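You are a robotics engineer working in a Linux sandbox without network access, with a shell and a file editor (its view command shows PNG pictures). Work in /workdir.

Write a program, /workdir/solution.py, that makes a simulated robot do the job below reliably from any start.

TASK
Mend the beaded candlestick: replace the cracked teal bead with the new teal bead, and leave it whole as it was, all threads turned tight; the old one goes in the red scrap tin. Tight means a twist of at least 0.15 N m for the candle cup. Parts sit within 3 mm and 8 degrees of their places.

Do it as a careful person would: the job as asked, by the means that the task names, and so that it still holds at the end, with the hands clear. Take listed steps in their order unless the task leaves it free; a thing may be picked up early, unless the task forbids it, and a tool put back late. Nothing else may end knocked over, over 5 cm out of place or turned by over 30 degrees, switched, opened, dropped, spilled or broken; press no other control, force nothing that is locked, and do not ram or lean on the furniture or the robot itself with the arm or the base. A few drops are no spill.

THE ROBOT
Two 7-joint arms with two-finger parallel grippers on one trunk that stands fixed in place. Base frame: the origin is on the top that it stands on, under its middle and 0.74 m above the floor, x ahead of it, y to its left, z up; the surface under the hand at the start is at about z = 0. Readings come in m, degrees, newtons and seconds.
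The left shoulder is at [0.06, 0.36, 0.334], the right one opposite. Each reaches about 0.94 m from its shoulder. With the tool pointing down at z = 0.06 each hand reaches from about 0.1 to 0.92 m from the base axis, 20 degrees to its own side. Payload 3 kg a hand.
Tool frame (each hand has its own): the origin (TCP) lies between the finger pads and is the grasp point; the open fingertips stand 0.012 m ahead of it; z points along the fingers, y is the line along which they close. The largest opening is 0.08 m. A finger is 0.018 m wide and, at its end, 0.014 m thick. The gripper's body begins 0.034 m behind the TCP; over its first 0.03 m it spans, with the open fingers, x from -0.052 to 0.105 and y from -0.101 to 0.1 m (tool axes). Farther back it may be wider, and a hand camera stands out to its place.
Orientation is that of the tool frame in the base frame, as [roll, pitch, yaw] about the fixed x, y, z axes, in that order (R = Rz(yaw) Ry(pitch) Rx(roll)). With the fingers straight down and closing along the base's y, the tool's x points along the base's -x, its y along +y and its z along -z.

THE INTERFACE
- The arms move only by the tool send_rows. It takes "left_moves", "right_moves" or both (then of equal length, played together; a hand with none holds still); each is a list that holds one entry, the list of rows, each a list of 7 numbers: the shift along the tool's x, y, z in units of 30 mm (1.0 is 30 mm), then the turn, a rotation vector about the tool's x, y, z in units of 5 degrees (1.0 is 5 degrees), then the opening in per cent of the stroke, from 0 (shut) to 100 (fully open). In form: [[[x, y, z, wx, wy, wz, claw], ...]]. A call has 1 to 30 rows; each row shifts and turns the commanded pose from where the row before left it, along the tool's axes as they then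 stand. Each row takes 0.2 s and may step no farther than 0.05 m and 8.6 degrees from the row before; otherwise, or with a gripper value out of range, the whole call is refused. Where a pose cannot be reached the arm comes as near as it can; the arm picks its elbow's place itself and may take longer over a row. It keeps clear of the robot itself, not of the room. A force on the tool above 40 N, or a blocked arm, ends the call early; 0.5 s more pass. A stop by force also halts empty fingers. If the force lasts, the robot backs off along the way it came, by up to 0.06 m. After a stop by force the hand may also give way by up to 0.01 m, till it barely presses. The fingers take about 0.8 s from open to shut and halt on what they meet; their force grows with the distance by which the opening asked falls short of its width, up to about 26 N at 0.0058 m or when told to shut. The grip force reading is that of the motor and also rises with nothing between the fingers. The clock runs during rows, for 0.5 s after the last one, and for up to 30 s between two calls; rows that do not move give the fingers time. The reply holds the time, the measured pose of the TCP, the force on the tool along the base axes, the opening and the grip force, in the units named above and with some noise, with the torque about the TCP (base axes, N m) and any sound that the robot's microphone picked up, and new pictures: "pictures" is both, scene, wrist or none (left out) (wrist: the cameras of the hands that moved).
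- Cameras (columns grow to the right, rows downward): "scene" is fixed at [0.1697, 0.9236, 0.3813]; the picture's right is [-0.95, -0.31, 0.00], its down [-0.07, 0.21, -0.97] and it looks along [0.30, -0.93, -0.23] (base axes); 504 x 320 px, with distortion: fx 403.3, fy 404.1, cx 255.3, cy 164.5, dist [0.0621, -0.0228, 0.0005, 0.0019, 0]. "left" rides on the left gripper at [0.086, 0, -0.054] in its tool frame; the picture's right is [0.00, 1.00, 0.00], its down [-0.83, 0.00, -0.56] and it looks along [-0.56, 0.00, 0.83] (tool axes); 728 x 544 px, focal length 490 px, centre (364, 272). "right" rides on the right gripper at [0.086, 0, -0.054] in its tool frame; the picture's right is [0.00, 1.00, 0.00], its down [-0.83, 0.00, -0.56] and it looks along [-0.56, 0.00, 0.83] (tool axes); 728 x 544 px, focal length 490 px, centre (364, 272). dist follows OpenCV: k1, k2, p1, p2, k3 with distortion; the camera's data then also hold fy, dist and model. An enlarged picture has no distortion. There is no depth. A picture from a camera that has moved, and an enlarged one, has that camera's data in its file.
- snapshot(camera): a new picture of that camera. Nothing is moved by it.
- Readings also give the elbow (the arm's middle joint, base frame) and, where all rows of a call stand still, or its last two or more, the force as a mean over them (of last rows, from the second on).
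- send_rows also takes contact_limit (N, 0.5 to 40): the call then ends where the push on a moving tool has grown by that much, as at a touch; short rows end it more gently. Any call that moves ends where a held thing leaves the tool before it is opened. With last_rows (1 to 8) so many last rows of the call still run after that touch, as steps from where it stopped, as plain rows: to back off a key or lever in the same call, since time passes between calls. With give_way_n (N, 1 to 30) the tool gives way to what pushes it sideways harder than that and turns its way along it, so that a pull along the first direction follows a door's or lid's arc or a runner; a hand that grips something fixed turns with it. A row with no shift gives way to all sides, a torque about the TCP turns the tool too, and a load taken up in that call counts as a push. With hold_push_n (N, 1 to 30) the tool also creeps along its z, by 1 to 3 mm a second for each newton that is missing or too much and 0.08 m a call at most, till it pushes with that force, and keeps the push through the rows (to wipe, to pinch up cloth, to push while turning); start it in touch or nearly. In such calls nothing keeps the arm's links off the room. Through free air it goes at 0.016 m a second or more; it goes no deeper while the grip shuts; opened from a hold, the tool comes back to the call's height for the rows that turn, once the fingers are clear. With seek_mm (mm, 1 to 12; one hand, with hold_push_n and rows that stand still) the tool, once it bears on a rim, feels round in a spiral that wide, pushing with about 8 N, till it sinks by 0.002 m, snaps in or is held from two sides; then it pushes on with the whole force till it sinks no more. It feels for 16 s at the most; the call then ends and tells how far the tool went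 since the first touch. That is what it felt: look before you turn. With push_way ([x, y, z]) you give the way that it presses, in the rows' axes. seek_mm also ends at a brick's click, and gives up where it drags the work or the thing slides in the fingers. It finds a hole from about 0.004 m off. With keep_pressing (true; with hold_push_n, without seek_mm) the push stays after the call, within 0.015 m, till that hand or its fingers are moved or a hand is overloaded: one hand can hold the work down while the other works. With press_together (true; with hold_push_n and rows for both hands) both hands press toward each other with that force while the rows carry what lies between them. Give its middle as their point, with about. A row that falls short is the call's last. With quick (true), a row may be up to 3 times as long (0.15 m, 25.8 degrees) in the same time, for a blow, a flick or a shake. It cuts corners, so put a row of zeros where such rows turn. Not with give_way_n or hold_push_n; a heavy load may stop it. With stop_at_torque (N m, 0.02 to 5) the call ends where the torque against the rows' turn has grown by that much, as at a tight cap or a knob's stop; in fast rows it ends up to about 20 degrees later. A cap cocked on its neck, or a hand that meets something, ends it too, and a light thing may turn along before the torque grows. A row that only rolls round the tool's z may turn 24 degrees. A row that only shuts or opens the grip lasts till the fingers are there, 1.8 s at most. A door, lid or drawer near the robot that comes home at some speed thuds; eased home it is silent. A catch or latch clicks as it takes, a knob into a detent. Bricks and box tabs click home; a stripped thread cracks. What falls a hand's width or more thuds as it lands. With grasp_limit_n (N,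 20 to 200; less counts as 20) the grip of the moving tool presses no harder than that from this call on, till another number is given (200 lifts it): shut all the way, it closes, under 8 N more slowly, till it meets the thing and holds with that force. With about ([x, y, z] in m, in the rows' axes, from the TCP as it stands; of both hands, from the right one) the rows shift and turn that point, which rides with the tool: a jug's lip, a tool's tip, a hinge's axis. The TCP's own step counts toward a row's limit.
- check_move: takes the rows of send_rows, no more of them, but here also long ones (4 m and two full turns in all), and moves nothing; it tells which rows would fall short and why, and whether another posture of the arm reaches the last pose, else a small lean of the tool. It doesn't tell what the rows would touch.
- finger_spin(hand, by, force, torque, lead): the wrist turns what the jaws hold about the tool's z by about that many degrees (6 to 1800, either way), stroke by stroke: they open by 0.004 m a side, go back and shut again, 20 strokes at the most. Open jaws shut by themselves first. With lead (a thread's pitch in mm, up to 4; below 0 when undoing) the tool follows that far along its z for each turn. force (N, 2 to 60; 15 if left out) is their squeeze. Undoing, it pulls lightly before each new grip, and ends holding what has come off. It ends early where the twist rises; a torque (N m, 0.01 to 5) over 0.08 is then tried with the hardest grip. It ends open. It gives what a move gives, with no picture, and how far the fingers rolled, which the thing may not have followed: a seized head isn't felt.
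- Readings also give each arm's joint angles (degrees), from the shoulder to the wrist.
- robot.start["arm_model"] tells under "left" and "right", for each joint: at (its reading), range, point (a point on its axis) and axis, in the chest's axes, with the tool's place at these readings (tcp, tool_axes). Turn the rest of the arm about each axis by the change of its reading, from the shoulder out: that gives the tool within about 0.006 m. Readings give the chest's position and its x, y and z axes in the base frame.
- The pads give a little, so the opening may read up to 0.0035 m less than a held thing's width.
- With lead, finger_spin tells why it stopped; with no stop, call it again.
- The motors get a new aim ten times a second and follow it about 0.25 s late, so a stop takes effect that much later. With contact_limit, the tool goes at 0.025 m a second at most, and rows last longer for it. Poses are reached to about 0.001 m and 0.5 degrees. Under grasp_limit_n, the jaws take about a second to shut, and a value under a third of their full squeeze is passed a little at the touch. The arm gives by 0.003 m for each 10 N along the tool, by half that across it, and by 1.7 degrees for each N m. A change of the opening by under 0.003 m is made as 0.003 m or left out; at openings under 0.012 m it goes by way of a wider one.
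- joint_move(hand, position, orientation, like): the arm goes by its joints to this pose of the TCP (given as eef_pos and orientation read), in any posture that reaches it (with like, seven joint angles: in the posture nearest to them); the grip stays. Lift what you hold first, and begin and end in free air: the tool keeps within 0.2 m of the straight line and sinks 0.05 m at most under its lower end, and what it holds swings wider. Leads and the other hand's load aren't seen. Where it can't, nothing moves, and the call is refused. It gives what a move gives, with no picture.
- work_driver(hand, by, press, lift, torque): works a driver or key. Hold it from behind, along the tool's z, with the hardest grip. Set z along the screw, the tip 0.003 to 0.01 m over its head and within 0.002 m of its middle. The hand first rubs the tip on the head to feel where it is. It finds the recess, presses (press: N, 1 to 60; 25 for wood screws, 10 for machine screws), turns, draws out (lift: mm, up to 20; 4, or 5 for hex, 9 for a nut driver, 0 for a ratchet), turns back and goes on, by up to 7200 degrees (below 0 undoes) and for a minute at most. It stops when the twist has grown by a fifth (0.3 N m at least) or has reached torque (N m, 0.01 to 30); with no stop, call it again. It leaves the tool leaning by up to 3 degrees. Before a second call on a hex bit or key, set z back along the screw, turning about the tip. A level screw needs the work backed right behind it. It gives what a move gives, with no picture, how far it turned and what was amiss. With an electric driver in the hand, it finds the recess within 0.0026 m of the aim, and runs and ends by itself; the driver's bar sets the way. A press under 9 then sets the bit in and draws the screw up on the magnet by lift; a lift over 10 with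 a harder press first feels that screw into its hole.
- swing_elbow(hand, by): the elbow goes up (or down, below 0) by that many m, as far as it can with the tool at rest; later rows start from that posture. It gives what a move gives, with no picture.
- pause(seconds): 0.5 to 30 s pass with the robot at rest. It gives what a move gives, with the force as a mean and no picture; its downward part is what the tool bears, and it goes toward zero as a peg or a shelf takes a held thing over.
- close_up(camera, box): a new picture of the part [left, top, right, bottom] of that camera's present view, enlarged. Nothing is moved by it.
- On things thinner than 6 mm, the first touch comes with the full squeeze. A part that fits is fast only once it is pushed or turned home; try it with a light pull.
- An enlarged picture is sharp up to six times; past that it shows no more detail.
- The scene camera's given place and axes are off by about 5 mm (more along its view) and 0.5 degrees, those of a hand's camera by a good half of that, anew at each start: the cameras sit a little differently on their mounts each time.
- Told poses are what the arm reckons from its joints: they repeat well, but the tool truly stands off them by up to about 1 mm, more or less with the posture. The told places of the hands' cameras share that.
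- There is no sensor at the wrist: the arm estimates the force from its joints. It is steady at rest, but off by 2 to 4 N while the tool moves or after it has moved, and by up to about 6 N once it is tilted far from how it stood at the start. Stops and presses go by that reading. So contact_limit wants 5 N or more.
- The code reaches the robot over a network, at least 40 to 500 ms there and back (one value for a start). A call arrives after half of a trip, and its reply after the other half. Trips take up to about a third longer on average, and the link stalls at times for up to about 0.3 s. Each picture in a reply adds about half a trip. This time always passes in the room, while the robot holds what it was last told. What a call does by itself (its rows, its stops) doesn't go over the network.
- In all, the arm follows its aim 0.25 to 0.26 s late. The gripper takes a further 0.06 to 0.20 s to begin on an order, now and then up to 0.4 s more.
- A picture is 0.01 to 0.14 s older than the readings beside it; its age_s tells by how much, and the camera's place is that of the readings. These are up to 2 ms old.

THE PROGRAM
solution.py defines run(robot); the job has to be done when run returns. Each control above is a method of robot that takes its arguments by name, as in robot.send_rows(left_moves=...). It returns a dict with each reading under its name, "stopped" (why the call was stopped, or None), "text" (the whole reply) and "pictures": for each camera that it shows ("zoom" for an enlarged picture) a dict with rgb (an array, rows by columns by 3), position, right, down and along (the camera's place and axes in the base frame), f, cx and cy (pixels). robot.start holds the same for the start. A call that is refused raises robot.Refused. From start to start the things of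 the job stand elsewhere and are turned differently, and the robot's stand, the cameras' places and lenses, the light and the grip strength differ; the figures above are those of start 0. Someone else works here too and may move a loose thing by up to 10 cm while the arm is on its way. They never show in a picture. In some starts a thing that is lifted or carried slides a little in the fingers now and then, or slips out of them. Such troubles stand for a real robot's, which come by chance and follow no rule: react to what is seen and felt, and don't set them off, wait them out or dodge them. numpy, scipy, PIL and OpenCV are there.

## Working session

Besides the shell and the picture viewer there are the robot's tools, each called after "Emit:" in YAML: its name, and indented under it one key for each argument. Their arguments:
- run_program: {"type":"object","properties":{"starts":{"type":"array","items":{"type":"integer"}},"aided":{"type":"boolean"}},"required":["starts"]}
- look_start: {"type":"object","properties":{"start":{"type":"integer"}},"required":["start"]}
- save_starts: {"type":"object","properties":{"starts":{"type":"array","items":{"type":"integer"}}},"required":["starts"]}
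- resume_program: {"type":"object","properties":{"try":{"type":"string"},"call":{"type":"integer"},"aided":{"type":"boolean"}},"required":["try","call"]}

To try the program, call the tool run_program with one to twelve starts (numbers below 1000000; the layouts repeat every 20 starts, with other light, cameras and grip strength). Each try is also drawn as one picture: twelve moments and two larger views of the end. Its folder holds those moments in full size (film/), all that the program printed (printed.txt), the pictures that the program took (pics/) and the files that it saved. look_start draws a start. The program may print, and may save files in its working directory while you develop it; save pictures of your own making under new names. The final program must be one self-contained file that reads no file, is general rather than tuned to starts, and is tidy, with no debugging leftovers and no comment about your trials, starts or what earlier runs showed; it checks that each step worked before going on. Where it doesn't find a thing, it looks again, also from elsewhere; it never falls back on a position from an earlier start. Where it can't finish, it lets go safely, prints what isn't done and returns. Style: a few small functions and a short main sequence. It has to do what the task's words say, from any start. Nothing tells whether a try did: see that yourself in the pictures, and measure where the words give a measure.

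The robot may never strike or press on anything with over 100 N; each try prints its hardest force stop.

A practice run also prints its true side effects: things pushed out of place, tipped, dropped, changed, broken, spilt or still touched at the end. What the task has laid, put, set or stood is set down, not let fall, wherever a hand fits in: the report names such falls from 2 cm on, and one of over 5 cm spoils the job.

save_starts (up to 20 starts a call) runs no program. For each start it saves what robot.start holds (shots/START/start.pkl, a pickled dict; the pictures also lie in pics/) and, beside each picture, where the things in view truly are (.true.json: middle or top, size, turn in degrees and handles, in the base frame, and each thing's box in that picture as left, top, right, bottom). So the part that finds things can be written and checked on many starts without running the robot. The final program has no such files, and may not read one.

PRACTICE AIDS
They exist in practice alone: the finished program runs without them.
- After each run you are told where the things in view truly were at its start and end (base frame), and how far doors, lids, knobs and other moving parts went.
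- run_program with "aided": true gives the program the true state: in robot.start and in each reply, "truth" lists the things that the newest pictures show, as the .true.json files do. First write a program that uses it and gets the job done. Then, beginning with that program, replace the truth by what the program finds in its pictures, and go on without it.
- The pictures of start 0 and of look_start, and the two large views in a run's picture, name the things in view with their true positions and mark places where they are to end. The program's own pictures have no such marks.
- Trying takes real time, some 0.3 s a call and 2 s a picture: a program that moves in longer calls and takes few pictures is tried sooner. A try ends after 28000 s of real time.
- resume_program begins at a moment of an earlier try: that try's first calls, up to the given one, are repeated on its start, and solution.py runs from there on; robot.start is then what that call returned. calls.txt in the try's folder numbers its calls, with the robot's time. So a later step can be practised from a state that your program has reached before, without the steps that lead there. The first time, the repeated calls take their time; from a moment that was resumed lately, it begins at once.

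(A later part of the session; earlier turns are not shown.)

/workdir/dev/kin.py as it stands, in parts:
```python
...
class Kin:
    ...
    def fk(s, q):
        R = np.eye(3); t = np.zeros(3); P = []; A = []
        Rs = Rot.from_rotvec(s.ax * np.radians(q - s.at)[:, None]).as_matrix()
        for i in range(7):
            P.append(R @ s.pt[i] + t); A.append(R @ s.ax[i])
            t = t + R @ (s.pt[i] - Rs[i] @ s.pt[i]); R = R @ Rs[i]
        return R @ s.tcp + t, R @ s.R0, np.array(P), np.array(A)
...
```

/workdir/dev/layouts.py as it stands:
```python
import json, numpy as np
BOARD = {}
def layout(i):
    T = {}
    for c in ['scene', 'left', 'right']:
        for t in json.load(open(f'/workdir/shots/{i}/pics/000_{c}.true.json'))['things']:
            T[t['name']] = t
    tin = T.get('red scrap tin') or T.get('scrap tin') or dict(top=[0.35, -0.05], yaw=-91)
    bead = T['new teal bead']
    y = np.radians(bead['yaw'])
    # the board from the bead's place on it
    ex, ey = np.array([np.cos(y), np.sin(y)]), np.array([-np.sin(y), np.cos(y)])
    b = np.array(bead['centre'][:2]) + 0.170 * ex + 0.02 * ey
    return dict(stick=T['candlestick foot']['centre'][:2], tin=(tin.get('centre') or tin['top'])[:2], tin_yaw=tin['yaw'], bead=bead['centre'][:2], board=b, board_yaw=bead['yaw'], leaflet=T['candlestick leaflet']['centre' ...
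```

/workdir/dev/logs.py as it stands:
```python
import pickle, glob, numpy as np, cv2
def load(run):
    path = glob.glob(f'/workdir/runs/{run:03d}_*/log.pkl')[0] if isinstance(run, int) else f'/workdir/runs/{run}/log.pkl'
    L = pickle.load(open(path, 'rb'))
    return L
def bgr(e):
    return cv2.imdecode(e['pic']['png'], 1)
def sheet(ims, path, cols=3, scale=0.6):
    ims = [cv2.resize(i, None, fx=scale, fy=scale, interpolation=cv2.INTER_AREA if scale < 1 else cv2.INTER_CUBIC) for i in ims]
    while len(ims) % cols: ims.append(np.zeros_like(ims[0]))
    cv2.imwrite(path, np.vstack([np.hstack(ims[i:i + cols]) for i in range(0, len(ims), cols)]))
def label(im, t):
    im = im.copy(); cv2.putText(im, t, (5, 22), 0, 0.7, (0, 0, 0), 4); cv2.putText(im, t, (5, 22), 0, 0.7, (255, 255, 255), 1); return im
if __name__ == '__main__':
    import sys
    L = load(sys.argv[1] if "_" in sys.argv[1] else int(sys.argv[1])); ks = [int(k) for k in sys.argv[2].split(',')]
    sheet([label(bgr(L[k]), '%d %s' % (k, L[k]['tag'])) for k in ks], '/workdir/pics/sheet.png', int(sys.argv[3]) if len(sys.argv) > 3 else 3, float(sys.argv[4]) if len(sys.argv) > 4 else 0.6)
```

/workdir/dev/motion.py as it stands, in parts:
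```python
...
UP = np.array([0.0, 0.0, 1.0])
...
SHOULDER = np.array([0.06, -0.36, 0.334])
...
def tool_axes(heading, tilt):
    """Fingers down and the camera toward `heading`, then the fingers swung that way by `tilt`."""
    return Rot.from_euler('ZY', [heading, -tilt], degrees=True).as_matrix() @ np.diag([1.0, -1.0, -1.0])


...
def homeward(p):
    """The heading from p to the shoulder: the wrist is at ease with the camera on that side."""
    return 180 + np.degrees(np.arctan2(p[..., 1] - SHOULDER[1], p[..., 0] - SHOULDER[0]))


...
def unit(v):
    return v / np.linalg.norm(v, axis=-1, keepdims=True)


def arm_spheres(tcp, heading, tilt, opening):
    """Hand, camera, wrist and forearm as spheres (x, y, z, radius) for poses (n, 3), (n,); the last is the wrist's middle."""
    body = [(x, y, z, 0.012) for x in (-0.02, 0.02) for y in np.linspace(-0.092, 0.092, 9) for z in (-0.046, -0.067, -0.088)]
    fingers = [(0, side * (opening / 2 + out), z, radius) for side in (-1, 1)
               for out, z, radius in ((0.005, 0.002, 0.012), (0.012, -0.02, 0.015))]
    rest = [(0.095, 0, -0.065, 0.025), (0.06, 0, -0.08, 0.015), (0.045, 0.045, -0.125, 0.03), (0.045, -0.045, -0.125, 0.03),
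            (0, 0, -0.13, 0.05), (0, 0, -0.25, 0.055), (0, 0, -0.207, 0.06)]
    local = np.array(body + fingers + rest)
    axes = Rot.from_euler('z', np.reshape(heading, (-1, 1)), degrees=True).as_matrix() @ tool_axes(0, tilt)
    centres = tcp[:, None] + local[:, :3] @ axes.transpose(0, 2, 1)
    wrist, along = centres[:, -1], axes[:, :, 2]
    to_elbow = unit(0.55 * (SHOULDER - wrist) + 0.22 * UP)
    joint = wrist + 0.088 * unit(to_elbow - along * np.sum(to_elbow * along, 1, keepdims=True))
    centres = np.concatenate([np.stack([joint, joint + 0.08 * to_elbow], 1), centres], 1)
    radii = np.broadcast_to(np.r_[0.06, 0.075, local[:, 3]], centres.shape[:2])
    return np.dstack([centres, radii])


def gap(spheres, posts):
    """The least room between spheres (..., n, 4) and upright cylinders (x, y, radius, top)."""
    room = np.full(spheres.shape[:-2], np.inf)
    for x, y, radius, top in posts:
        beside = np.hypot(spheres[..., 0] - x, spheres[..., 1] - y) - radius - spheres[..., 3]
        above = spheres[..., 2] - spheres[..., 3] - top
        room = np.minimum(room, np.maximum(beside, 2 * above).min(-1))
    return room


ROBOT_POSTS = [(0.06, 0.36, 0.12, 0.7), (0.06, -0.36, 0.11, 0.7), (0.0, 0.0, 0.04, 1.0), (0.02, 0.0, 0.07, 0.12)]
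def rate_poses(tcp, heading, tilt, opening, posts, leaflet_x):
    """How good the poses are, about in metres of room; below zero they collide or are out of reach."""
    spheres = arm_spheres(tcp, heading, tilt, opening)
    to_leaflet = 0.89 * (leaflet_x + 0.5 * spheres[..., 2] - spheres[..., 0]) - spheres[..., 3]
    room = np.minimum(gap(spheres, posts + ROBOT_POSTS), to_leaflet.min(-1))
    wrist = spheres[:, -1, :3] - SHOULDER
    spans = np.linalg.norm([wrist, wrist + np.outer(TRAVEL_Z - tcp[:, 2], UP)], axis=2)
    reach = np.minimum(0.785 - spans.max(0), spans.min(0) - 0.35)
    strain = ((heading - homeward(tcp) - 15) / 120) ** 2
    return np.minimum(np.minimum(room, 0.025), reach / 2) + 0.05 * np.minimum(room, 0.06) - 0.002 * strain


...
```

View /workdir/pics/sheet.png

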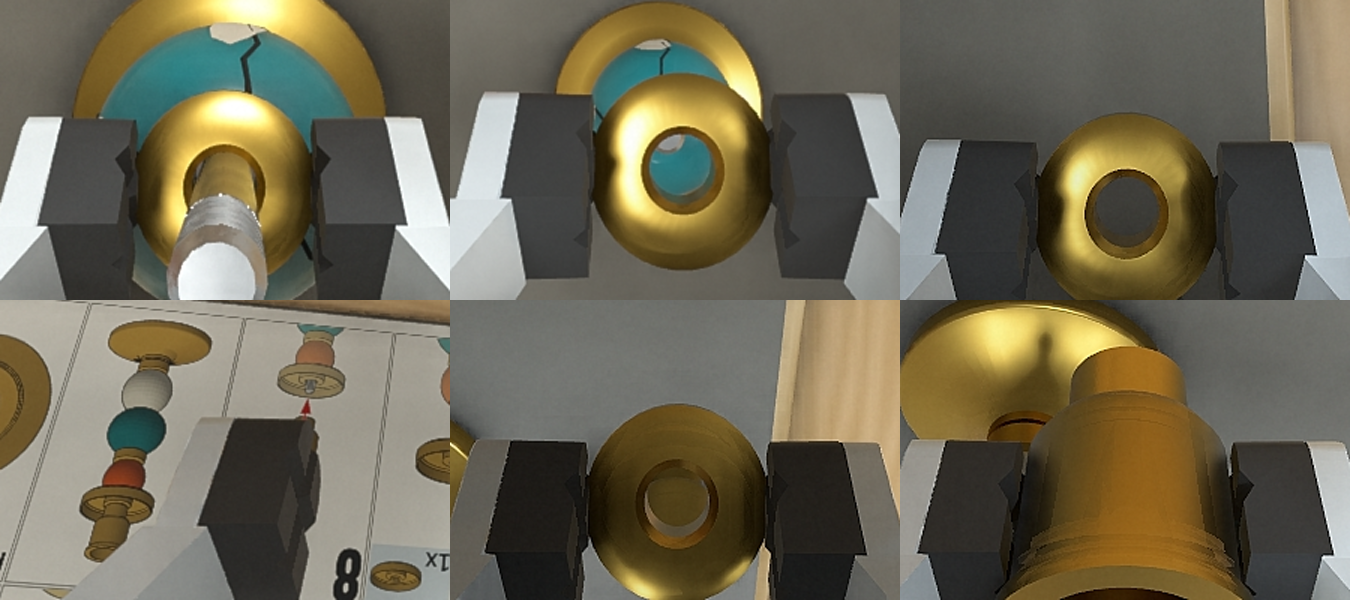

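```bash
cd /workdir/dev; python3 - <<'EOF'
s = open('motion.py').read()
old = s[s.index('def arm_spheres'):s.index('def gap(')]
new = '''def arm_spheres(tcp, heading, tilt, opening):
    """Forearm, hand and camera as spheres (x, y, z, radius) for n poses; the last one is the wrist's middle."""
    body = [(x, y, z, 0.012) for x in (-0.02, 0.02) for y in np.linspace(-0.092, 0.092, 9) for z in (-0.046, -0.067, -0.088)]
    fingers = [(0, side * (opening / 2 + out), z, radius) for side in (-1, 1)
               for out, z, radius in ((0.005, 0.002, 0.012), (0.012, -0.02, 0.015))]
    rest = [(0.095, 0, -0.065, 0.025), (0.06, 0, -0.08, 0.015), (0.045, 0.045, -0.125, 0.03), (0.045, -0.045, -0.125, 0.03),
            (0, 0, -0.13, 0.05), (0, 0, -0.25, 0.055), (0, 0, -0.207, 0.06)]
    local = np.array(body + fingers + rest)
    axes = Rot.from_euler('z', np.reshape(heading, (-1, 1)), degrees=True).as_matrix() @ tool_axes(0, tilt)
    hand = tcp[:, None] + local[:, :3] @ axes.transpose(0, 2, 1)
    wrist, along, forearm = hand[:, -1], axes[:, :, 2], []
    for lean in (-0.17, 0, 0.17):       # the arm picks its elbow's place itself
        to_elbow = unit(0.55 * (SHOULDER - wrist) + 0.22 * UP + lean * unit(np.cross(UP, SHOULDER - wrist)))
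        side = unit(np.cross(along, to_elbow))
        joint = wrist + 0.088 * np.cross(side, along)
        forearm += [joint + across * side + back * to_elbow for across in (0, 0.08) for back in (0, 0.09)]
    centres = np.concatenate([np.stack(forearm, 1), hand], 1)
    radii = np.broadcast_to(np.r_[np.full(len(forearm), 0.06), local[:, 3]], centres.shape[:2])
    return np.dstack([centres, radii])


'''
open('motion.py','w').write(s.replace(old, new))
EOF
cat > t2.py <<'EOF'
import re, glob, pickle
from kin import Kin
from motion import *
for d in sorted(glob.glob('../runs/016_*')):
    i = int(d.split('start')[1]); K = Kin(pickle.load(open(f'../shots/{i}/start.pkl', 'rb')), 'right')
    out = []
    for l in open(d + '/printed.txt'):
        m = re.search(r'r\[([-\d. ]+)\] h(-?\d+)/(-?\d+).* q\[([-\d ]+)\]', l)
        if not m: continue
        p = np.array(m[1].split(), float) / 1000; q = np.array(m[4].split(), float)
        if p[2] > 0.14: continue
        _, R, P, A = K.fk(q)
        S = arm_spheres(p[None], float(m[2]), float(m[3]), 0.05)[0][:12, :3]
        te = unit(P[3] - P[4])
        real = np.array([P[4], P[4] + 0.08 * A[5], P[4] + 0.08 * A[5] + 0.09 * te])
        dist = np.linalg.norm(real[:, None] - S[None], axis=2).min(1).max()
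        out.append((int(m[3]), int(dist * 1000)))
    print(i, sorted(set(out)))
EOF
python3 t2.py; python3 plantest.py
```

```text
1 [(0, 7), (0, 9), (0, 10), (0, 11), (0, 16), (0, 17), (0, 18), (0, 20), (0, 21), (0, 23), (0, 25), (0, 26), (0, 27), (0, 29), (0, 31), (0, 35), (0, 36), (0, 39), (0, 40), (1, 16), (20, 15), (20, 32), (48, 7), (48, 8), (48, 9), (48, 12), (48, 13), (48, 23), (48, 26), (49, 6), (53, 7), (53, 10), (53, 16), (53, 18), (53, 19), (53, 24)]
12 [(0, 14), (0, 16), (0, 17), (0, 18), (0, 19), (0, 20), (0, 21), (0, 23), (0, 24), (0, 26), (0, 27), (0, 29), (0, 31), (0, 34), (0, 37), (0, 38), (0, 40), (0, 43), (0, 45), (20, 18), (20, 25), (48, 10), (48, 13), (48, 18), (48, 21), (48, 23), (48, 29), (53, 12), (53, 23), (53, 24), (53, 48), (53, 50), (53, 66)]
2 [(0, 7), (0, 8), (0, 10), (0, 16), (0, 17), (0, 18), (0, 22)]
6 [(0, 5), (0, 9), (0, 11), (0, 14), (0, 15), (0, 17), (0, 18), (0, 23), (48, 17)]
0 can 15/28>-45/16 dri 15/28>30/14 ora 15/28>-60/3 bra -15/27>-105/14 tea -30/27>-135/5 old 7 new {53: 3, 0: -53, 25: 13, -15: -17} stage 6 14 3 14 16 3.2s
1 can 15/27>75/20 dri 15/27>0/17 ora 15/27>75/13 bra 15/28>30/18 tea 15/28>105/13 old 24 new {53: 13, 0: 26, 25: 26, -15: 25} stage 24 18 13 17 20 3.0s
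2 can 15/26>15/22 dri 15/26>45/16 ora 15/26>0/3 bra -30/27>-105/13 tea -30/27>15/21 old 22 new {53: 9, 0: 4, 25: 25, -15: 21} stage 21 23 3 16 22 2.8s
3 can 15/26>-15/25 dri 15/26>0/11 ora 15/26>-75/13 bra -30/27>30/26 tea -30/27>-90/22 old 22 new {53: 12, 0: 11, 25: 26, -15: 19} stage 22 26 13 11 25 2.5s
4 can 15/27>75/25 dri 15/27>15/26 ora 15/27>0/10 bra 135/25>0/21 tea 135/25>74/25 old 27 new {53: -27, 0: -49, 25: -11, -15: -11} stage 25 21 10 26 25 2.4s
5 can 15/16>165/17 dri 15/17>30/13 ora 15/19>-45/13 bra -45/27>-75/10 tea -30/27>-135/9 old 11 new {53: 4, 0: -36, 25: 14, -15: -3} stage 9 10 13 13 17 2.4s
6 can 15/-18>90/24 dri 15/-18>0/26 ora 15/-18>15/3 bra -60/27>-120/12 tea -60/27>-135/15 old 21 new {53: -1, 0: -81, 25: -16, -15: -49} stage 15 12 3 26 24 2.5s
7 can 15/28>-15/21 dri 15/28>45/19 ora 15/28>-60/24 bra -105/25>30/17 tea 135/26>135/16 old 25 new {53: -6, 0: -25, 25: 4, -15: 0} stage 16 17 24 19 21 2.2s
8 can 15/27>135/23 dri 15/27>15/16 ora 15/27>-45/26 bra -45/27>-75/25 tea -90/26>90/22 old 27 new {53: -14, 0: -11, 25: 2, -15: -1} stage 22 25 26 16 23 2.2s
9 can 15/22>0/25 dri 15/22>45/19 ora 15/22>-75/10 bra -45/27>0/26 tea -45/27>-90/25 old 25 new {53: -5, 0: -12, 25: 9, -15: -4} stage 25 26 10 19 25 2.5s
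10 can 15/17>0/26 dri 15/17>0/17 ora 15/17>-75/16 bra -105/25>0/26 tea 135/24>60/26 old 27 new {53: -25, 0: -58, 25: -17, -15: -19} stage 26 26 16 17 26 2.5s
11 can 15/28>90/24 dri 15/28>75/17 ora 15/28>15/7 bra -15/27>-105/15 tea -15/27>-105/9 old 26 new {53: 10, 0: -13, 25: 25, -15: 6} stage 11 15 7 17 24 2.4s
12 can 15/-67>105/18 dri 15/-66>0/5 ora 15/-64>-30/6 bra -15/27>-45/10 tea -15/27>-105/5 old 10 new {53: -4, 0: -52, 25: 1, -15: -22} stage 5 10 6 5 18 2.3s
13 can 15/28>-60/25 dri 15/28>0/17 ora 15/28>0/13 bra 0/27>-135/18 tea -30/26>-105/21 old 26 new {53: -8, 0: 9, 25: 8, -15: 2} stage 21 18 13 17 25 2.3s
14 can 15/-60>90/4 dri 15/-60>-15/6 ora 15/-59>30/-15 bra -60/26>-30/11 tea -60/27>-135/7 old 10 new {53: -10, 0: -15, 25: -3, -15: -4} stage 7 11 -15 6 4 2.7s
15 can 15/28>-30/24 dri 15/28>0/23 ora 15/28>-60/18 bra -15/27>-120/10 tea -15/27>-120/18 old 19 new {53: -6, 0: -8, 25: 13, -15: -1} stage 18 10 18 23 25 2.3s
16 can 15/26>0/25 dri 15/26>15/18 ora 15/26>30/26 bra -45/27>-15/19 tea -45/27>0/23 old 23 new {53: 3, 0: -4, 25: 10, -15: 10} stage 23 19 26 18 25 2.4s
17 can 14/28>15/9 dri 14/28>-45/9 ora 14/28>15/5 bra -15/27>-15/17 tea 0/26>90/11 old 11 new {53: 0, 0: -24, 25: -5, -15: 1} stage 11 17 5 9 9 2.5s
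18 can 15/21>104/15 dri 15/22>-30/7 ora 15/24>60/2 bra -15/27>-15/13 tea -15/27>-30/8 old 11 new {53: 12, 0: -64, 25: -6, -15: -33} stage 8 13 2 7 15 2.6s
19 can 15/11>165/22 dri 15/11>15/6 ora 15/11>60/2 bra -45/27>-105/16 tea -45/27>-135/19 old 20 new {53: -14, 0: -67, 25: -15, -15: -30} stage 19 16 2 6 22 2.4s
```

```bash
cd /workdir/dev; python3 - <<'EOF'
s = open('motion.py').read()
s = s.replace("room = np.minimum(gap(spheres, posts + ROBOT_POSTS), to_leaflet.min(-1))", "room = np.min([gap(spheres, posts), gap(spheres[:, 12:], ROBOT_POSTS), to_leaflet.min(-1)], 0)")
s = s.replace("np.full(len(forearm), 0.06)", "np.full(len(forearm), 0.055)")
open('motion.py','w').write(s)
EOF
cat > t2.py <<'EOF'
import re, glob, pickle, sys
from kin import Kin
from motion import *
for d in sorted(glob.glob('../runs/%s_*' % sys.argv[1])):
    i = int(d.split('start')[1]); K = Kin(pickle.load(open(f'../shots/{i % 20}/start.pkl', 'rb')), 'right')
    out = []
    for l in open(d + '/printed.txt'):
        m = re.search(r'r\[([-\d. ]+)\] h(-?\d+)/(-?\d+).* q\[([-\d ]+)\]', l)
        if not m: continue
        p = np.array(m[1].split(), float) / 1000; q = np.array(m[4].split(), float)
        if p[2] > 0.14 or abs(float(m[3])) < 10: continue
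        _, R, P, A = K.fk(q)
        w = p - 0.207 * R[:, 2]
        te = P[3] - w
        lat = unit(np.cross(UP, SHOULDER - w))
        nom = 0.55 * (SHOULDER - w) + 0.22 * UP
        out.append((int(m[3]), int(float(m[2]) - homeward(p)) // 15 * 15, round(float(te @ lat), 1), int(np.degrees(np.arctan2(te[2], np.hypot(*te[:2])) - np.arctan2(nom[2], np.hypot(*nom[:2])))) // 5 * 5))
    print(i, sorted(set(out)))
EOF
python3 t2.py 016; python3 plantest.py
```

```text
1 [(20, -30, 0.0, 0), (20, -30, 0.1, 0), (48, 0, 0.0, 0), (48, 0, 0.1, -5), (48, 15, 0.0, 0), (48, 15, 0.1, -5), (49, 0, 0.0, 0), (53, 15, 0.1, -5), (53, 75, -0.2, -5), (53, 105, 0.2, -5)]
12 [(20, 105, 0.0, 0), (48, 0, 0.0, 0), (48, 15, -0.1, 0), (48, 15, 0.1, 0), (48, 15, 0.2, 0), (53, -105, 0.0, 5), (53, -105, 0.0, 10), (53, -45, 0.1, 0), (53, -15, -0.2, -5)]
2 []
6 [(48, -60, 0.0, -10)]
0 can 15/28>45/26 dri 15/28>-75/21 ora 15/28>120/24 bra 15/28>-105/16 tea 30/27>90/20 old 26 new {53: 3, 0: 19, 25: 15, -15: 16} stage 20 16 26 21 26 2.3s
1 can 15/28>45/27 dri 15/28>-30/26 ora 15/28>-60/15 bra 15/28>105/25 tea 15/28>75/21 old 21 new {53: 13, 0: 26, 25: 25, -15: 25} stage 21 25 15 26 27 2.3s
2 can 15/28>15/26 dri 15/28>-15/24 ora 15/28>60/26 bra 15/28>-105/23 tea 15/28>0/26 old 25 new {53: 9, 0: 21, 25: 25, -15: 17} stage 25 23 26 26 26 2.6s
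3 can 15/28>29/26 dri 15/28>-30/12 ora 15/28>105/24 bra 15/28>-120/15 tea 15/28>-90/25 old 22 new {53: 8, 0: 21, 25: 9, -15: 8} stage 22 15 24 12 26 2.2s
4 can 15/28>-45/26 dri 15/28>-15/26 ora 15/28>90/22 bra 135/25>105/23 tea 135/25>60/26 old 27 new {53: -27, 0: 14, 25: 3, -15: 12} stage 26 23 23 26 26 2.5s
5 can 15/28>-30/26 dri 15/28>75/18 ora 15/28>-75/24 bra 15/28>-120/15 tea 15/28>-105/18 old 26 new {53: -9, 0: 15, 25: 9, -15: 15} stage 18 15 24 21 26 2.4s
6 can 45/27>75/26 dri 45/27>89/26 ora 45/27>15/13 bra -60/27>-135/20 tea -60/27>-120/18 old 27 new {53: -1, 0: 14, 25: 1, -15: 1} stage 18 20 13 26 26 2.2s
7 can 15/28>15/26 dri 15/28>75/16 ora 15/28>-45/22 bra 60/27>104/21 tea 60/27>90/22 old 21 new {53: -6, 0: 18, 25: 8, -15: 13} stage 21 21 24 16 26 2.0s
8 can 15/28>75/25 dri 15/28>15/17 ora 15/28>-30/25 bra -45/27>30/18 tea -90/26>90/25 old 27 new {53: -13, 0: 5, 25: 10, -15: 9} stage 25 18 25 17 25 2.1s
9 can 15/28>74/26 dri 15/28>0/21 ora 15/28>75/19 bra -30/27>59/23 tea -45/27>-90/25 old 26 new {53: -5, 0: 18, 25: 11, -15: 20} stage 25 23 19 21 26 2.3s
10 can 15/28>0/26 dri 15/28>15/22 ora 15/28>-75/16 bra -105/25>15/26 tea 135/24>60/26 old 27 new {53: -25, 0: 3, 25: -6, -15: -8} stage 26 26 16 22 26 2.4s
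11 can 15/28>75/25 dri 15/28>75/23 ora 15/28>15/13 bra 15/28>-105/15 tea 15/28>-105/20 old 27 new {53: 10, 0: 20, 25: 20, -15: 22} stage 20 15 13 25 25 2.5s
12 can 15/23>-45/26 dri 15/21>45/14 ora 15/20>105/16 bra 0/27>-90/15 tea -15/27>-30/11 old 16 new {53: -2, 0: 22, 25: 4, -15: 13} stage 11 15 22 26 26 2.4s
13 can 15/28>0/26 dri 15/28>90/22 ora 15/28>15/26 bra 15/28>30/27 tea 30/27>90/25 old 27 new {53: 0, 0: 4, 25: 9, -15: 0} stage 25 27 26 25 26 2.9s
14 can 0/27>75/14 dri 0/27>30/8 ora 0/27>-15/13 bra -60/26>-45/11 tea -60/27>-120/9 old 20 new {53: 6, 0: 9, 25: 1, -15: 0} stage 20 11 13 8 14 2.7s
15 can 15/28>-30/26 dri 15/28>15/26 ora 15/28>75/26 bra 15/28>90/25 tea 15/28>45/26 old 26 new {53: -9, 0: 21, 25: 22, -15: 12} stage 26 25 26 26 26 2.6s
16 can 15/28>45/26 dri 15/28>15/21 ora 15/28>0/13 bra -15/27>60/26 tea -30/27>0/26 old 27 new {53: 1, 0: 10, 25: 9, -15: 4} stage 26 26 13 21 26 2.7s
17 can 14/28>-15/26 dri 14/28>-30/26 ora 14/28>119/23 bra 29/27>60/25 tea 29/27>0/17 old 24 new {53: 5, 0: 21, 25: 0, -15: 17} stage 16 25 25 26 26 2.2s
18 can 15/28>-15/25 dri 15/28>75/25 ora 15/28>45/20 bra 15/28>90/15 tea 15/28>60/20 old 21 new {53: 12, 0: 21, 25: 17, -15: 23} stage 20 15 24 26 25 2.5s
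19 can 30/27>135/24 dri 30/27>44/26 ora 30/27>15/23 bra -30/27>-105/15 tea -45/27>-120/18 old 26 new {53: -14, 0: 12, 25: 7, -15: 9} stage 18 15 23 26 24 2.6s
```

```bash
cd /workdir/dev; cat > t3.py <<'EOF'
from logs import *
ims=[]
for run, ks in (('012_start0',(0,53,36)),('016_start2',(0,1,13)),('016_start6',(0,17,9)),('016_start12',(28,34,3))):
    L=load(run)
    for k in ks:
        im = bgr(L[k]).astype(np.float32)
        lg = np.log(cv2.GaussianBlur(im,(0,0),0.8) + 8)
        a, b = lg[...,2]-lg[...,1], lg[...,1]-lg[...,0]
        m = (slice(250,300), slice(250,480)) if 'survey' in L[k]['tag'] or 'end' in L[k]['tag'] else (slice(20,120), slice(200,520))
        a0, b0 = np.median(a[m]), np.median(b[m])
        if 'survey' in L[k]['tag']: print(run, k, a0, b0, np.median(im[m].reshape(-1,3),0)); A0, B0 = a0, b0
        a -= A0; b -= B0
        out = np.full(im.shape, 60, np.uint8)
        out[np.hypot(a,b) > 0.12] = (130,130,130)
        out[(b > 0.3)] = (60,110,130)
        out[(b > 0.5)] = (0,220,255)
        out[(a > 0.45) & (b > 0.22)] = (0,120,255)
        out[(a > 0.45) & (b <= 0.22)] = (0,0,220)
        out[a < -0.25] = (200,200,0)
        ims.append(label(out, '%s %d'%(run[4:],k)))
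sheet(ims,'/workdir/pics/sheet.png',3,0.55)
EOF
python3 t3.py
```

```text
012_start0 0 0.00014781952 0.058349848 [104. 111. 111.]
012_start0 53 -0.0002412796 0.05815959 [102. 109. 109.]
016_start2 0 0.056789875 0.07534337 [101. 112. 120.]
016_start6 0 0.043829918 0.106762886 [ 92. 108. 114.]
```

View /workdir/pics/sheet.png

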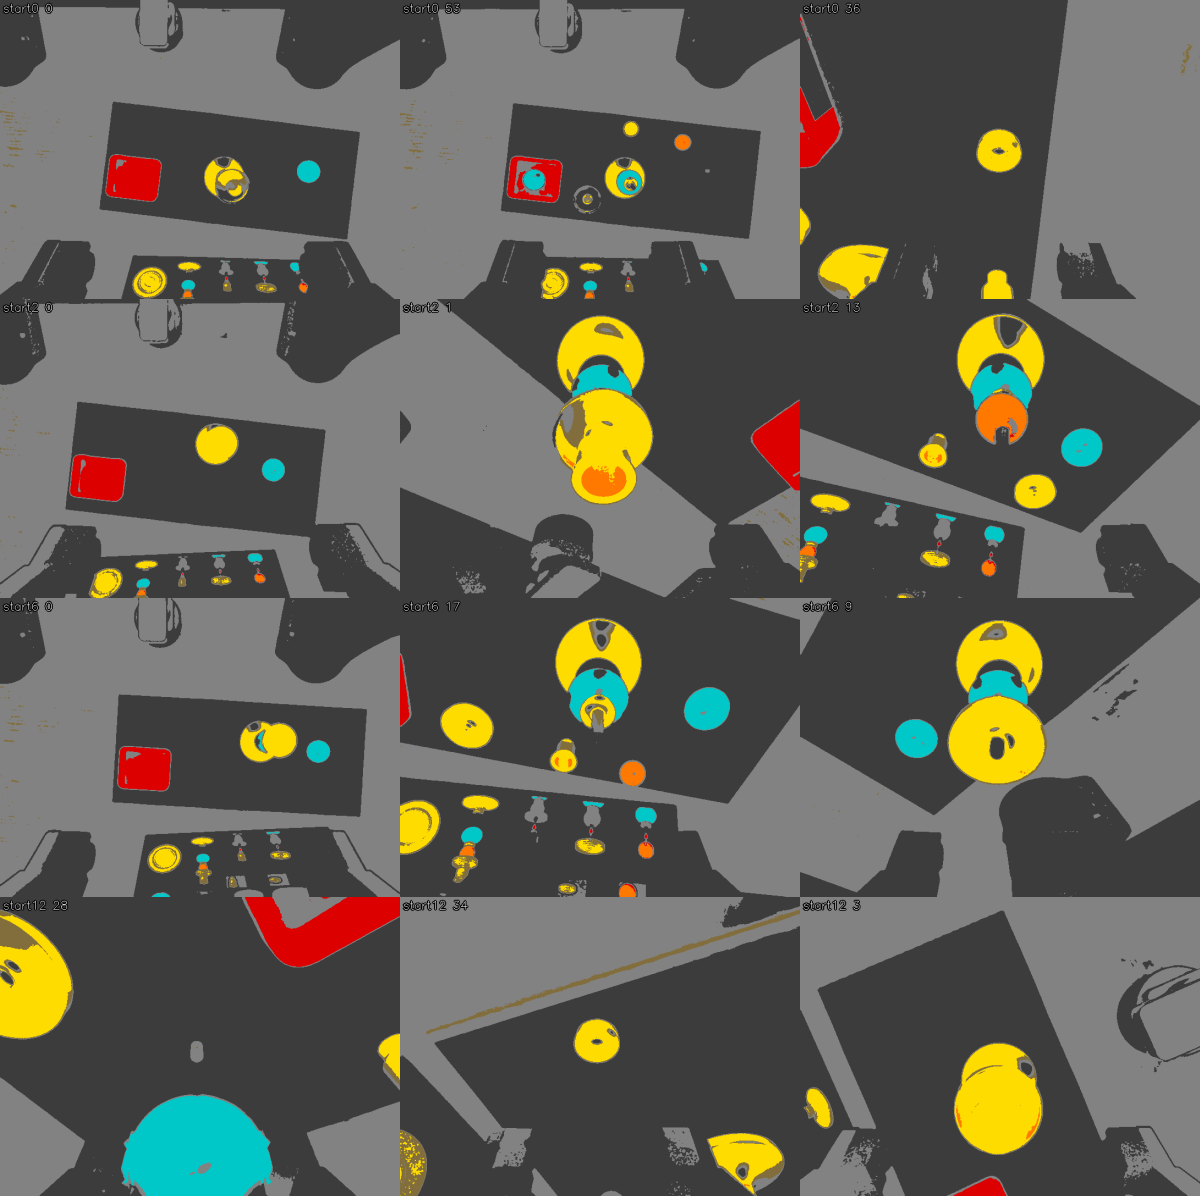

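```bash
cd /workdir; ls; ls dev runs shots | head -100; nproc; wc -l dev/*.py
```

```text
dev
pics
runs
shots
solution.py
start0
dev:
base.py
dbg.py
e1.py
e2.py
e3.py
e4.py
e5.py
e6.py
e7.py
e8.py
e9.py
eye_truth.py
job1.py
kin.py
layouts.py
logs.py
motion.py
plantest.py
reach.py
t1.py
t2.py
t3.py
x1.py
x2.py
x3.py

runs:
002_start1
003_start0
004_start0
005_start0
006_start0
007_start0
008_start0
009_start0
010_start0
011_start0
012_start0
013_start0
014_start0
015_start0
016_start1
016_start12
016_start2
016_start6
017_start6
018_start6

shots:
0
1
10
11
12
13
14
15
16
17
18
19
2
3
4
5
6
7
8
9
2
   80 dev/base.py
   51 dev/dbg.py
   27 dev/e1.py
   18 dev/e2.py
   11 dev/e3.py
   12 dev/e4.py
   15 dev/e5.py
   16 dev/e6.py
   14 dev/e7.py
   14 dev/e8.py
   31 dev/e9.py
   30 dev/eye_truth.py
  249 dev/job1.py
   48 dev/kin.py
   14 dev/layouts.py
   17 dev/logs.py
  241 dev/motion.py
   22 dev/plantest.py
   20 dev/reach.py
   10 dev/t1.py
   18 dev/t2.py
   21 dev/t3.py
   24 dev/x1.py
   32 dev/x2.py
   31 dev/x3.py
 1066 total
```

```bash
cd /workdir/dev; cat motion.py
```

```text
from dataclasses import dataclass

import cv2
import numpy as np
from scipy.spatial.transform import Rotation as Rot

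UP = np.array([0.0, 0.0, 1.0])
MAT_Z = 0.012           # top of the repair board
ROD_TOP = 0.175
TRAVEL_Z = 0.245        # the TCP clears the candlestick here, whatever it holds
SHOULDER = np.array([0.06, -0.36, 0.334])


@dataclass(frozen=True)
class Part:
    name: str
    colour: str
    radius: float
    height: float
    seat: float         # height of its underside on the rod
    tilt: float         # lean of the hand that lets the rod pass the palm
    rise: float         # TCP over its underside


CUP = Part('candle cup', 'brass', 0.0145, 0.038, 0.164, 0, 0.028)
PAN = Part('drip pan', 'brass', 0.029, 0.011, 0.156, 0, 0.0135)
ORANGE = Part('large orange bead', 'orange', 0.017, 0.028, 0.128, 0, 0.0175)
SPACER = Part('brass spacer', 'brass', 0.013, 0.010, 0.118, 48, 0.0157)
OLD = Part('cracked teal bead', 'teal', 0.024, 0.036, 0.082, 53, 0.0213)
NEW = Part('new teal bead', 'teal', 0.024, 0.036, 0.082, 53, 0.0213)


class Trouble(Exception):
    pass


def tool_axes(heading, tilt):
    """Fingers down and the camera toward `heading`, then the fingers swung that way by `tilt`."""
    return Rot.from_euler('ZY', [heading, -tilt], degrees=True).as_matrix() @ np.diag([1.0, -1.0, -1.0])


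def flat(heading):
    return np.array([np.cos(np.radians(heading)), np.sin(np.radians(heading)), 0.0])


def homeward(p):
    """The heading from p to the shoulder: the wrist is at ease with the camera on that side."""
    return 180 + np.degrees(np.arctan2(p[..., 1] - SHOULDER[1], p[..., 0] - SHOULDER[0]))


class Arm:
    """One arm. Moves are planned from the measured place, so each takes out the error of the last."""

    def __init__(self, robot, name):
        self.robot, self.name = robot, name
        self.claw = 100.0
        self.note(robot.start)
        self.aim_axes = self.axes

    def note(self, reply):
        self.reply = reply
        self.pos = np.array(reply[self.name + '_eef_pos'])
        self.axes = Rot.from_euler('xyz', reply[self.name + '_orientation'], degrees=True).as_matrix()
        self.opening = reply[self.name + '_opening']
        self.force = np.array(reply[self.name + '_force'])
        self.twist = reply[self.name + '_wrist_torque'][2]
        about = homeward(self.pos) - reply[self.name + '_joint angles'][6]
        self.heading = about + (np.degrees(np.arctan2(self.axes[0, 1], -self.axes[1, 1])) - about + 180) % 360 - 180
        self.tilt = np.degrees(np.arcsin(self.axes[2, 0]))

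    def send(self, rows, **options):
        """Plays the rows; tells whether they ran to their end."""
        for i in range(0, len(rows), 30):
            batch = np.array(rows[i:i + 30], float)
            self.note(self.robot.send_rows(**{self.name + '_moves': [batch.tolist()]}, **options))
            self.claw = batch[-1, 6]
            DBG.moved(self, batch, options)
            if self.reply['stopped'] or 'out of reach' in self.reply['text']:
                if batch[:, 3:6].any() or "row's line" not in self.reply['text']:
                    self.aim_axes = self.axes
                return False
            for turn in Rot.from_rotvec(batch[:, 3:6] * 5, degrees=True).as_matrix():
                self.aim_axes = self.aim_axes @ turn
        return True

    def through(self, stops, step=0.045, **options):
        """Moves through stops given as (position, heading, tilt)."""
        rows, pos, axes = [], self.pos, self.aim_axes
        here = np.r_[pos, self.heading, self.tilt]
        for stop in stops:
            there = np.r_[stop[0], stop[1], stop[2]]
            way = there - here
            count = int(max(np.linalg.norm(way[:3]) / step, np.hypot(*way[3:]) / 7.5)) + 1
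            for point in np.linspace(here, there, count + 1)[1:]:
                new_axes = tool_axes(*point[3:])
                turn = Rot.from_matrix(axes.T @ new_axes).as_rotvec(degrees=True)
                rows.append([*(axes.T @ (point[:3] - pos) / 0.03), *(turn / 5), self.claw])
                pos, axes = point[:3], new_axes
            here = there
        return self.send(rows, **options)

    def along(self, points, **options):
        """One row to each point, without turning."""
        shifts = np.diff([self.pos, *points], axis=0) @ self.aim_axes / 0.03
        return self.send([[*shift, 0, 0, 0, self.claw] for shift in shifts], **options)

    def to(self, pos, step=0.04, **options):
        count = int(np.linalg.norm(pos - self.pos) / step) + 1
        return self.along(np.linspace(self.pos, pos, count + 1)[1:], **options)

    def repose(self, joints):
        """Takes the posture nearest to these joint angles, the hand ending as it stands."""
        pose = dict(position=self.pos.tolist(), orientation=self.reply[self.name + '_orientation'])
        self.note(self.robot.joint_move(hand=self.name, like=joints, **pose))
        self.aim_axes = self.axes
        DBG.moved(self, None, None)

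    def travel(self, pos, heading, tilt=0):
        """Up, across and down; on the way a twisted shoulder is set straight."""
        if abs(self.reply[self.name + '_joint angles'][2]) > 60:
            self.to(np.r_[self.pos[:2], max(TRAVEL_Z, self.pos[2])])
            self.through([(np.array([0.33, 0.05, 0.33]), homeward(pos), 0)])
            self.repose([55, 0, 0, 115, 0, 60, 0])
        level = max(TRAVEL_Z, min(self.pos[2], pos[2]))
        return self.through([(np.r_[self.pos[:2], max(level, self.pos[2])], self.heading, self.tilt),
                             (np.r_[pos[:2], max(level, pos[2])], heading, tilt), (pos, heading, tilt)])

    def grip(self, claw, **options):
        return self.send([[0, 0, 0, 0, 0, 0, claw]], **options)

    def twirl(self, steps, per_row=24.0, **options):
        """Steps of the upright hand, each (metres down, degrees clockwise, claw)."""
        rows = []
        for down, turn, claw in steps:
            count = max(1, int(np.ceil(abs(turn) / per_row)))
            rows += [[0, 0, down / 0.03 / count, 0, 0, turn / 5 / count, claw]] * count
        return self.send(rows, **options)


def unit(v):
    return v / np.linalg.norm(v, axis=-1, keepdims=True)


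def arm_spheres(tcp, heading, tilt, opening):
    """Forearm, hand and camera as spheres (x, y, z, radius) for n poses; the last one is the wrist's middle."""
    body = [(x, y, z, 0.012) for x in (-0.02, 0.02) for y in np.linspace(-0.092, 0.092, 9) for z in (-0.046, -0.067, -0.088)]
    fingers = [(0, side * (opening / 2 + out), z, radius) for side in (-1, 1)
               for out, z, radius in ((0.005, 0.002, 0.012), (0.012, -0.02, 0.015))]
    rest = [(0.095, 0, -0.065, 0.025), (0.06, 0, -0.08, 0.015), (0.045, 0.045, -0.125, 0.03), (0.045, -0.045, -0.125, 0.03),
            (0, 0, -0.13, 0.05), (0, 0, -0.25, 0.055), (0, 0, -0.207, 0.06)]
    local = np.array(body + fingers + rest)
    axes = Rot.from_euler('z', np.reshape(heading, (-1, 1)), degrees=True).as_matrix() @ tool_axes(0, tilt)
    hand = tcp[:, None] + local[:, :3] @ axes.transpose(0, 2, 1)
    wrist, along, forearm = hand[:, -1], axes[:, :, 2], []
    for lean in (-0.17, 0, 0.17):       # the arm picks its elbow's place itself
        to_elbow = unit(0.55 * (SHOULDER - wrist) + 0.22 * UP + lean * unit(np.cross(UP, SHOULDER - wrist)))
        side = unit(np.cross(along, to_elbow))
        joint = wrist + 0.088 * np.cross(side, along)
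        forearm += [joint + across * side + back * to_elbow for across in (0, 0.08) for back in (0, 0.09)]
    centres = np.concatenate([np.stack(forearm, 1), hand], 1)
    radii = np.broadcast_to(np.r_[np.full(len(forearm), 0.055), local[:, 3]], centres.shape[:2])
    return np.dstack([centres, radii])


def gap(spheres, posts):
    """The least room between spheres (..., n, 4) and upright cylinders (x, y, radius, top)."""
    room = np.full(spheres.shape[:-2], np.inf)
    for x, y, radius, top in posts:
        beside = np.hypot(spheres[..., 0] - x, spheres[..., 1] - y) - radius - spheres[..., 3]
        above = spheres[..., 2] - spheres[..., 3] - top
        room = np.minimum(room, np.maximum(beside, 2 * above).min(-1))
    return room


ROBOT_POSTS = [(0.06, 0.36, 0.12, 0.7), (0.06, -0.36, 0.11, 0.7), (0.0, 0.0, 0.04, 1.0), (0.02, 0.0, 0.07, 0.12)]


def rate_poses(tcp, heading, tilt, opening, posts, leaflet_x):
    """How good the poses are, about in metres of room; below zero they collide or are out of reach."""
    spheres = arm_spheres(tcp, heading, tilt, opening)
    to_leaflet = 0.89 * (leaflet_x + 0.5 * spheres[..., 2] - spheres[..., 0]) - spheres[..., 3]
    room = np.min([gap(spheres, posts), gap(spheres[:, 12:], ROBOT_POSTS), to_leaflet.min(-1)], 0)
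    wrist = spheres[:, -1, :3] - SHOULDER
    spans = np.linalg.norm([wrist, wrist + np.outer(TRAVEL_Z - tcp[:, 2], UP)], axis=2)
    reach = np.minimum(0.785 - spans.max(0), spans.min(0) - 0.35)
    strain = ((heading - homeward(tcp) - 15) / 120) ** 2
    return np.minimum(np.minimum(room, 0.025), reach / 2) + 0.05 * np.minimum(room, 0.06) - 0.002 * strain


def open_width(part):
    return min(2 * part.radius + 0.02, 0.08)


class Bench:
    """What is known about where things stand."""

    def __init__(self):
        self.stick = self.tin = self.tin_yaw = self.board = self.board_yaw = self.leaflet_x = None
        self.loose = {}
        self.stack = [OLD, SPACER, ORANGE, PAN, CUP]

    def posts(self, without=()):
        posts = [(*at[:2], part.radius, at[2] + part.height) for part, at in self.loose.items() if part not in without]
        if 'stick' not in without:
            shape = [(0.046, 0.028), (0.022, 0.082), (0.005, ROD_TOP)] + [(p.radius, p.seat + p.height) for p in self.stack]
            posts += [(*self.stick[:2], *entry) for entry in shape]
        if 'tin' not in without:
            posts.append((*self.tin[:2], 0.068, 0.04))
        return posts

    def best_headings(self, part, points, tilt, posts, near=None):
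        """The best heading of the hand for the part at each point, and its rating."""
        swings = np.arange(-135, 136, 15) if tilt > 30 else np.arange(-90, 181, 15)
        headings = homeward(points)[:, None] + swings
        rating = rate_poses(np.repeat(points + UP * part.rise, len(swings), 0), headings.ravel(), tilt,
                            open_width(part), posts, self.leaflet_x).reshape(headings.shape)
        best = np.arange(len(points)), np.argmax(rating - (0 if near is None else 0.00002 * np.abs(headings - near)), 1)
        return headings[best], rating[best]

    def heading_for(self, part, point, tilt, without=(), near=None):
        headings, ratings = self.best_headings(part, point[None], tilt, self.posts([part, *without]), near)
        return headings[0], ratings[0]

    def spot_for(self, part, tilts, following=()):
        """A free spot on the mat for grips with these leans; it leaves room for the parts that follow."""
        posts, hands = self.posts([part, *following]), []
        along, across = (g.ravel() for g in np.meshgrid(np.arange(-0.255, 0.256, 0.015), np.arange(-0.09, 0.091, 0.015)))
        grid = self.board + np.outer(along, flat(self.board_yaw)) + np.outer(across, flat(self.board_yaw + 90))
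        for item in [*following, part]:
            room = gap(np.c_[grid, np.full(len(grid), item.radius)][:, None], posts) - 0.008
            room = np.minimum(room, np.minimum(0.125 - np.abs(across), 0.285 - np.abs(along)) - item.radius)
            for hand in hands:
                room = np.minimum(room, [gap(hand, [(*s[:2], item.radius, MAT_Z + item.height)]) - 0.005 for s in grid])
            spots, rating = grid[room > 0], room[room > 0] + 0.005
            for tilt in tilts if item == part else (0, item.tilt):
                headings, best = self.best_headings(item, spots, tilt, posts)
                rating = np.minimum(rating, best)
            k = np.argmax(rating - 0.01 * np.linalg.norm(spots - self.stick, axis=1))
            posts.append((*spots[k][:2], item.radius, MAT_Z + item.height))
            hands.append(arm_spheres(spots[k][None] + UP * item.rise, headings[k], tilt, open_width(item))[0])
        return spots[k], rating[k]
```

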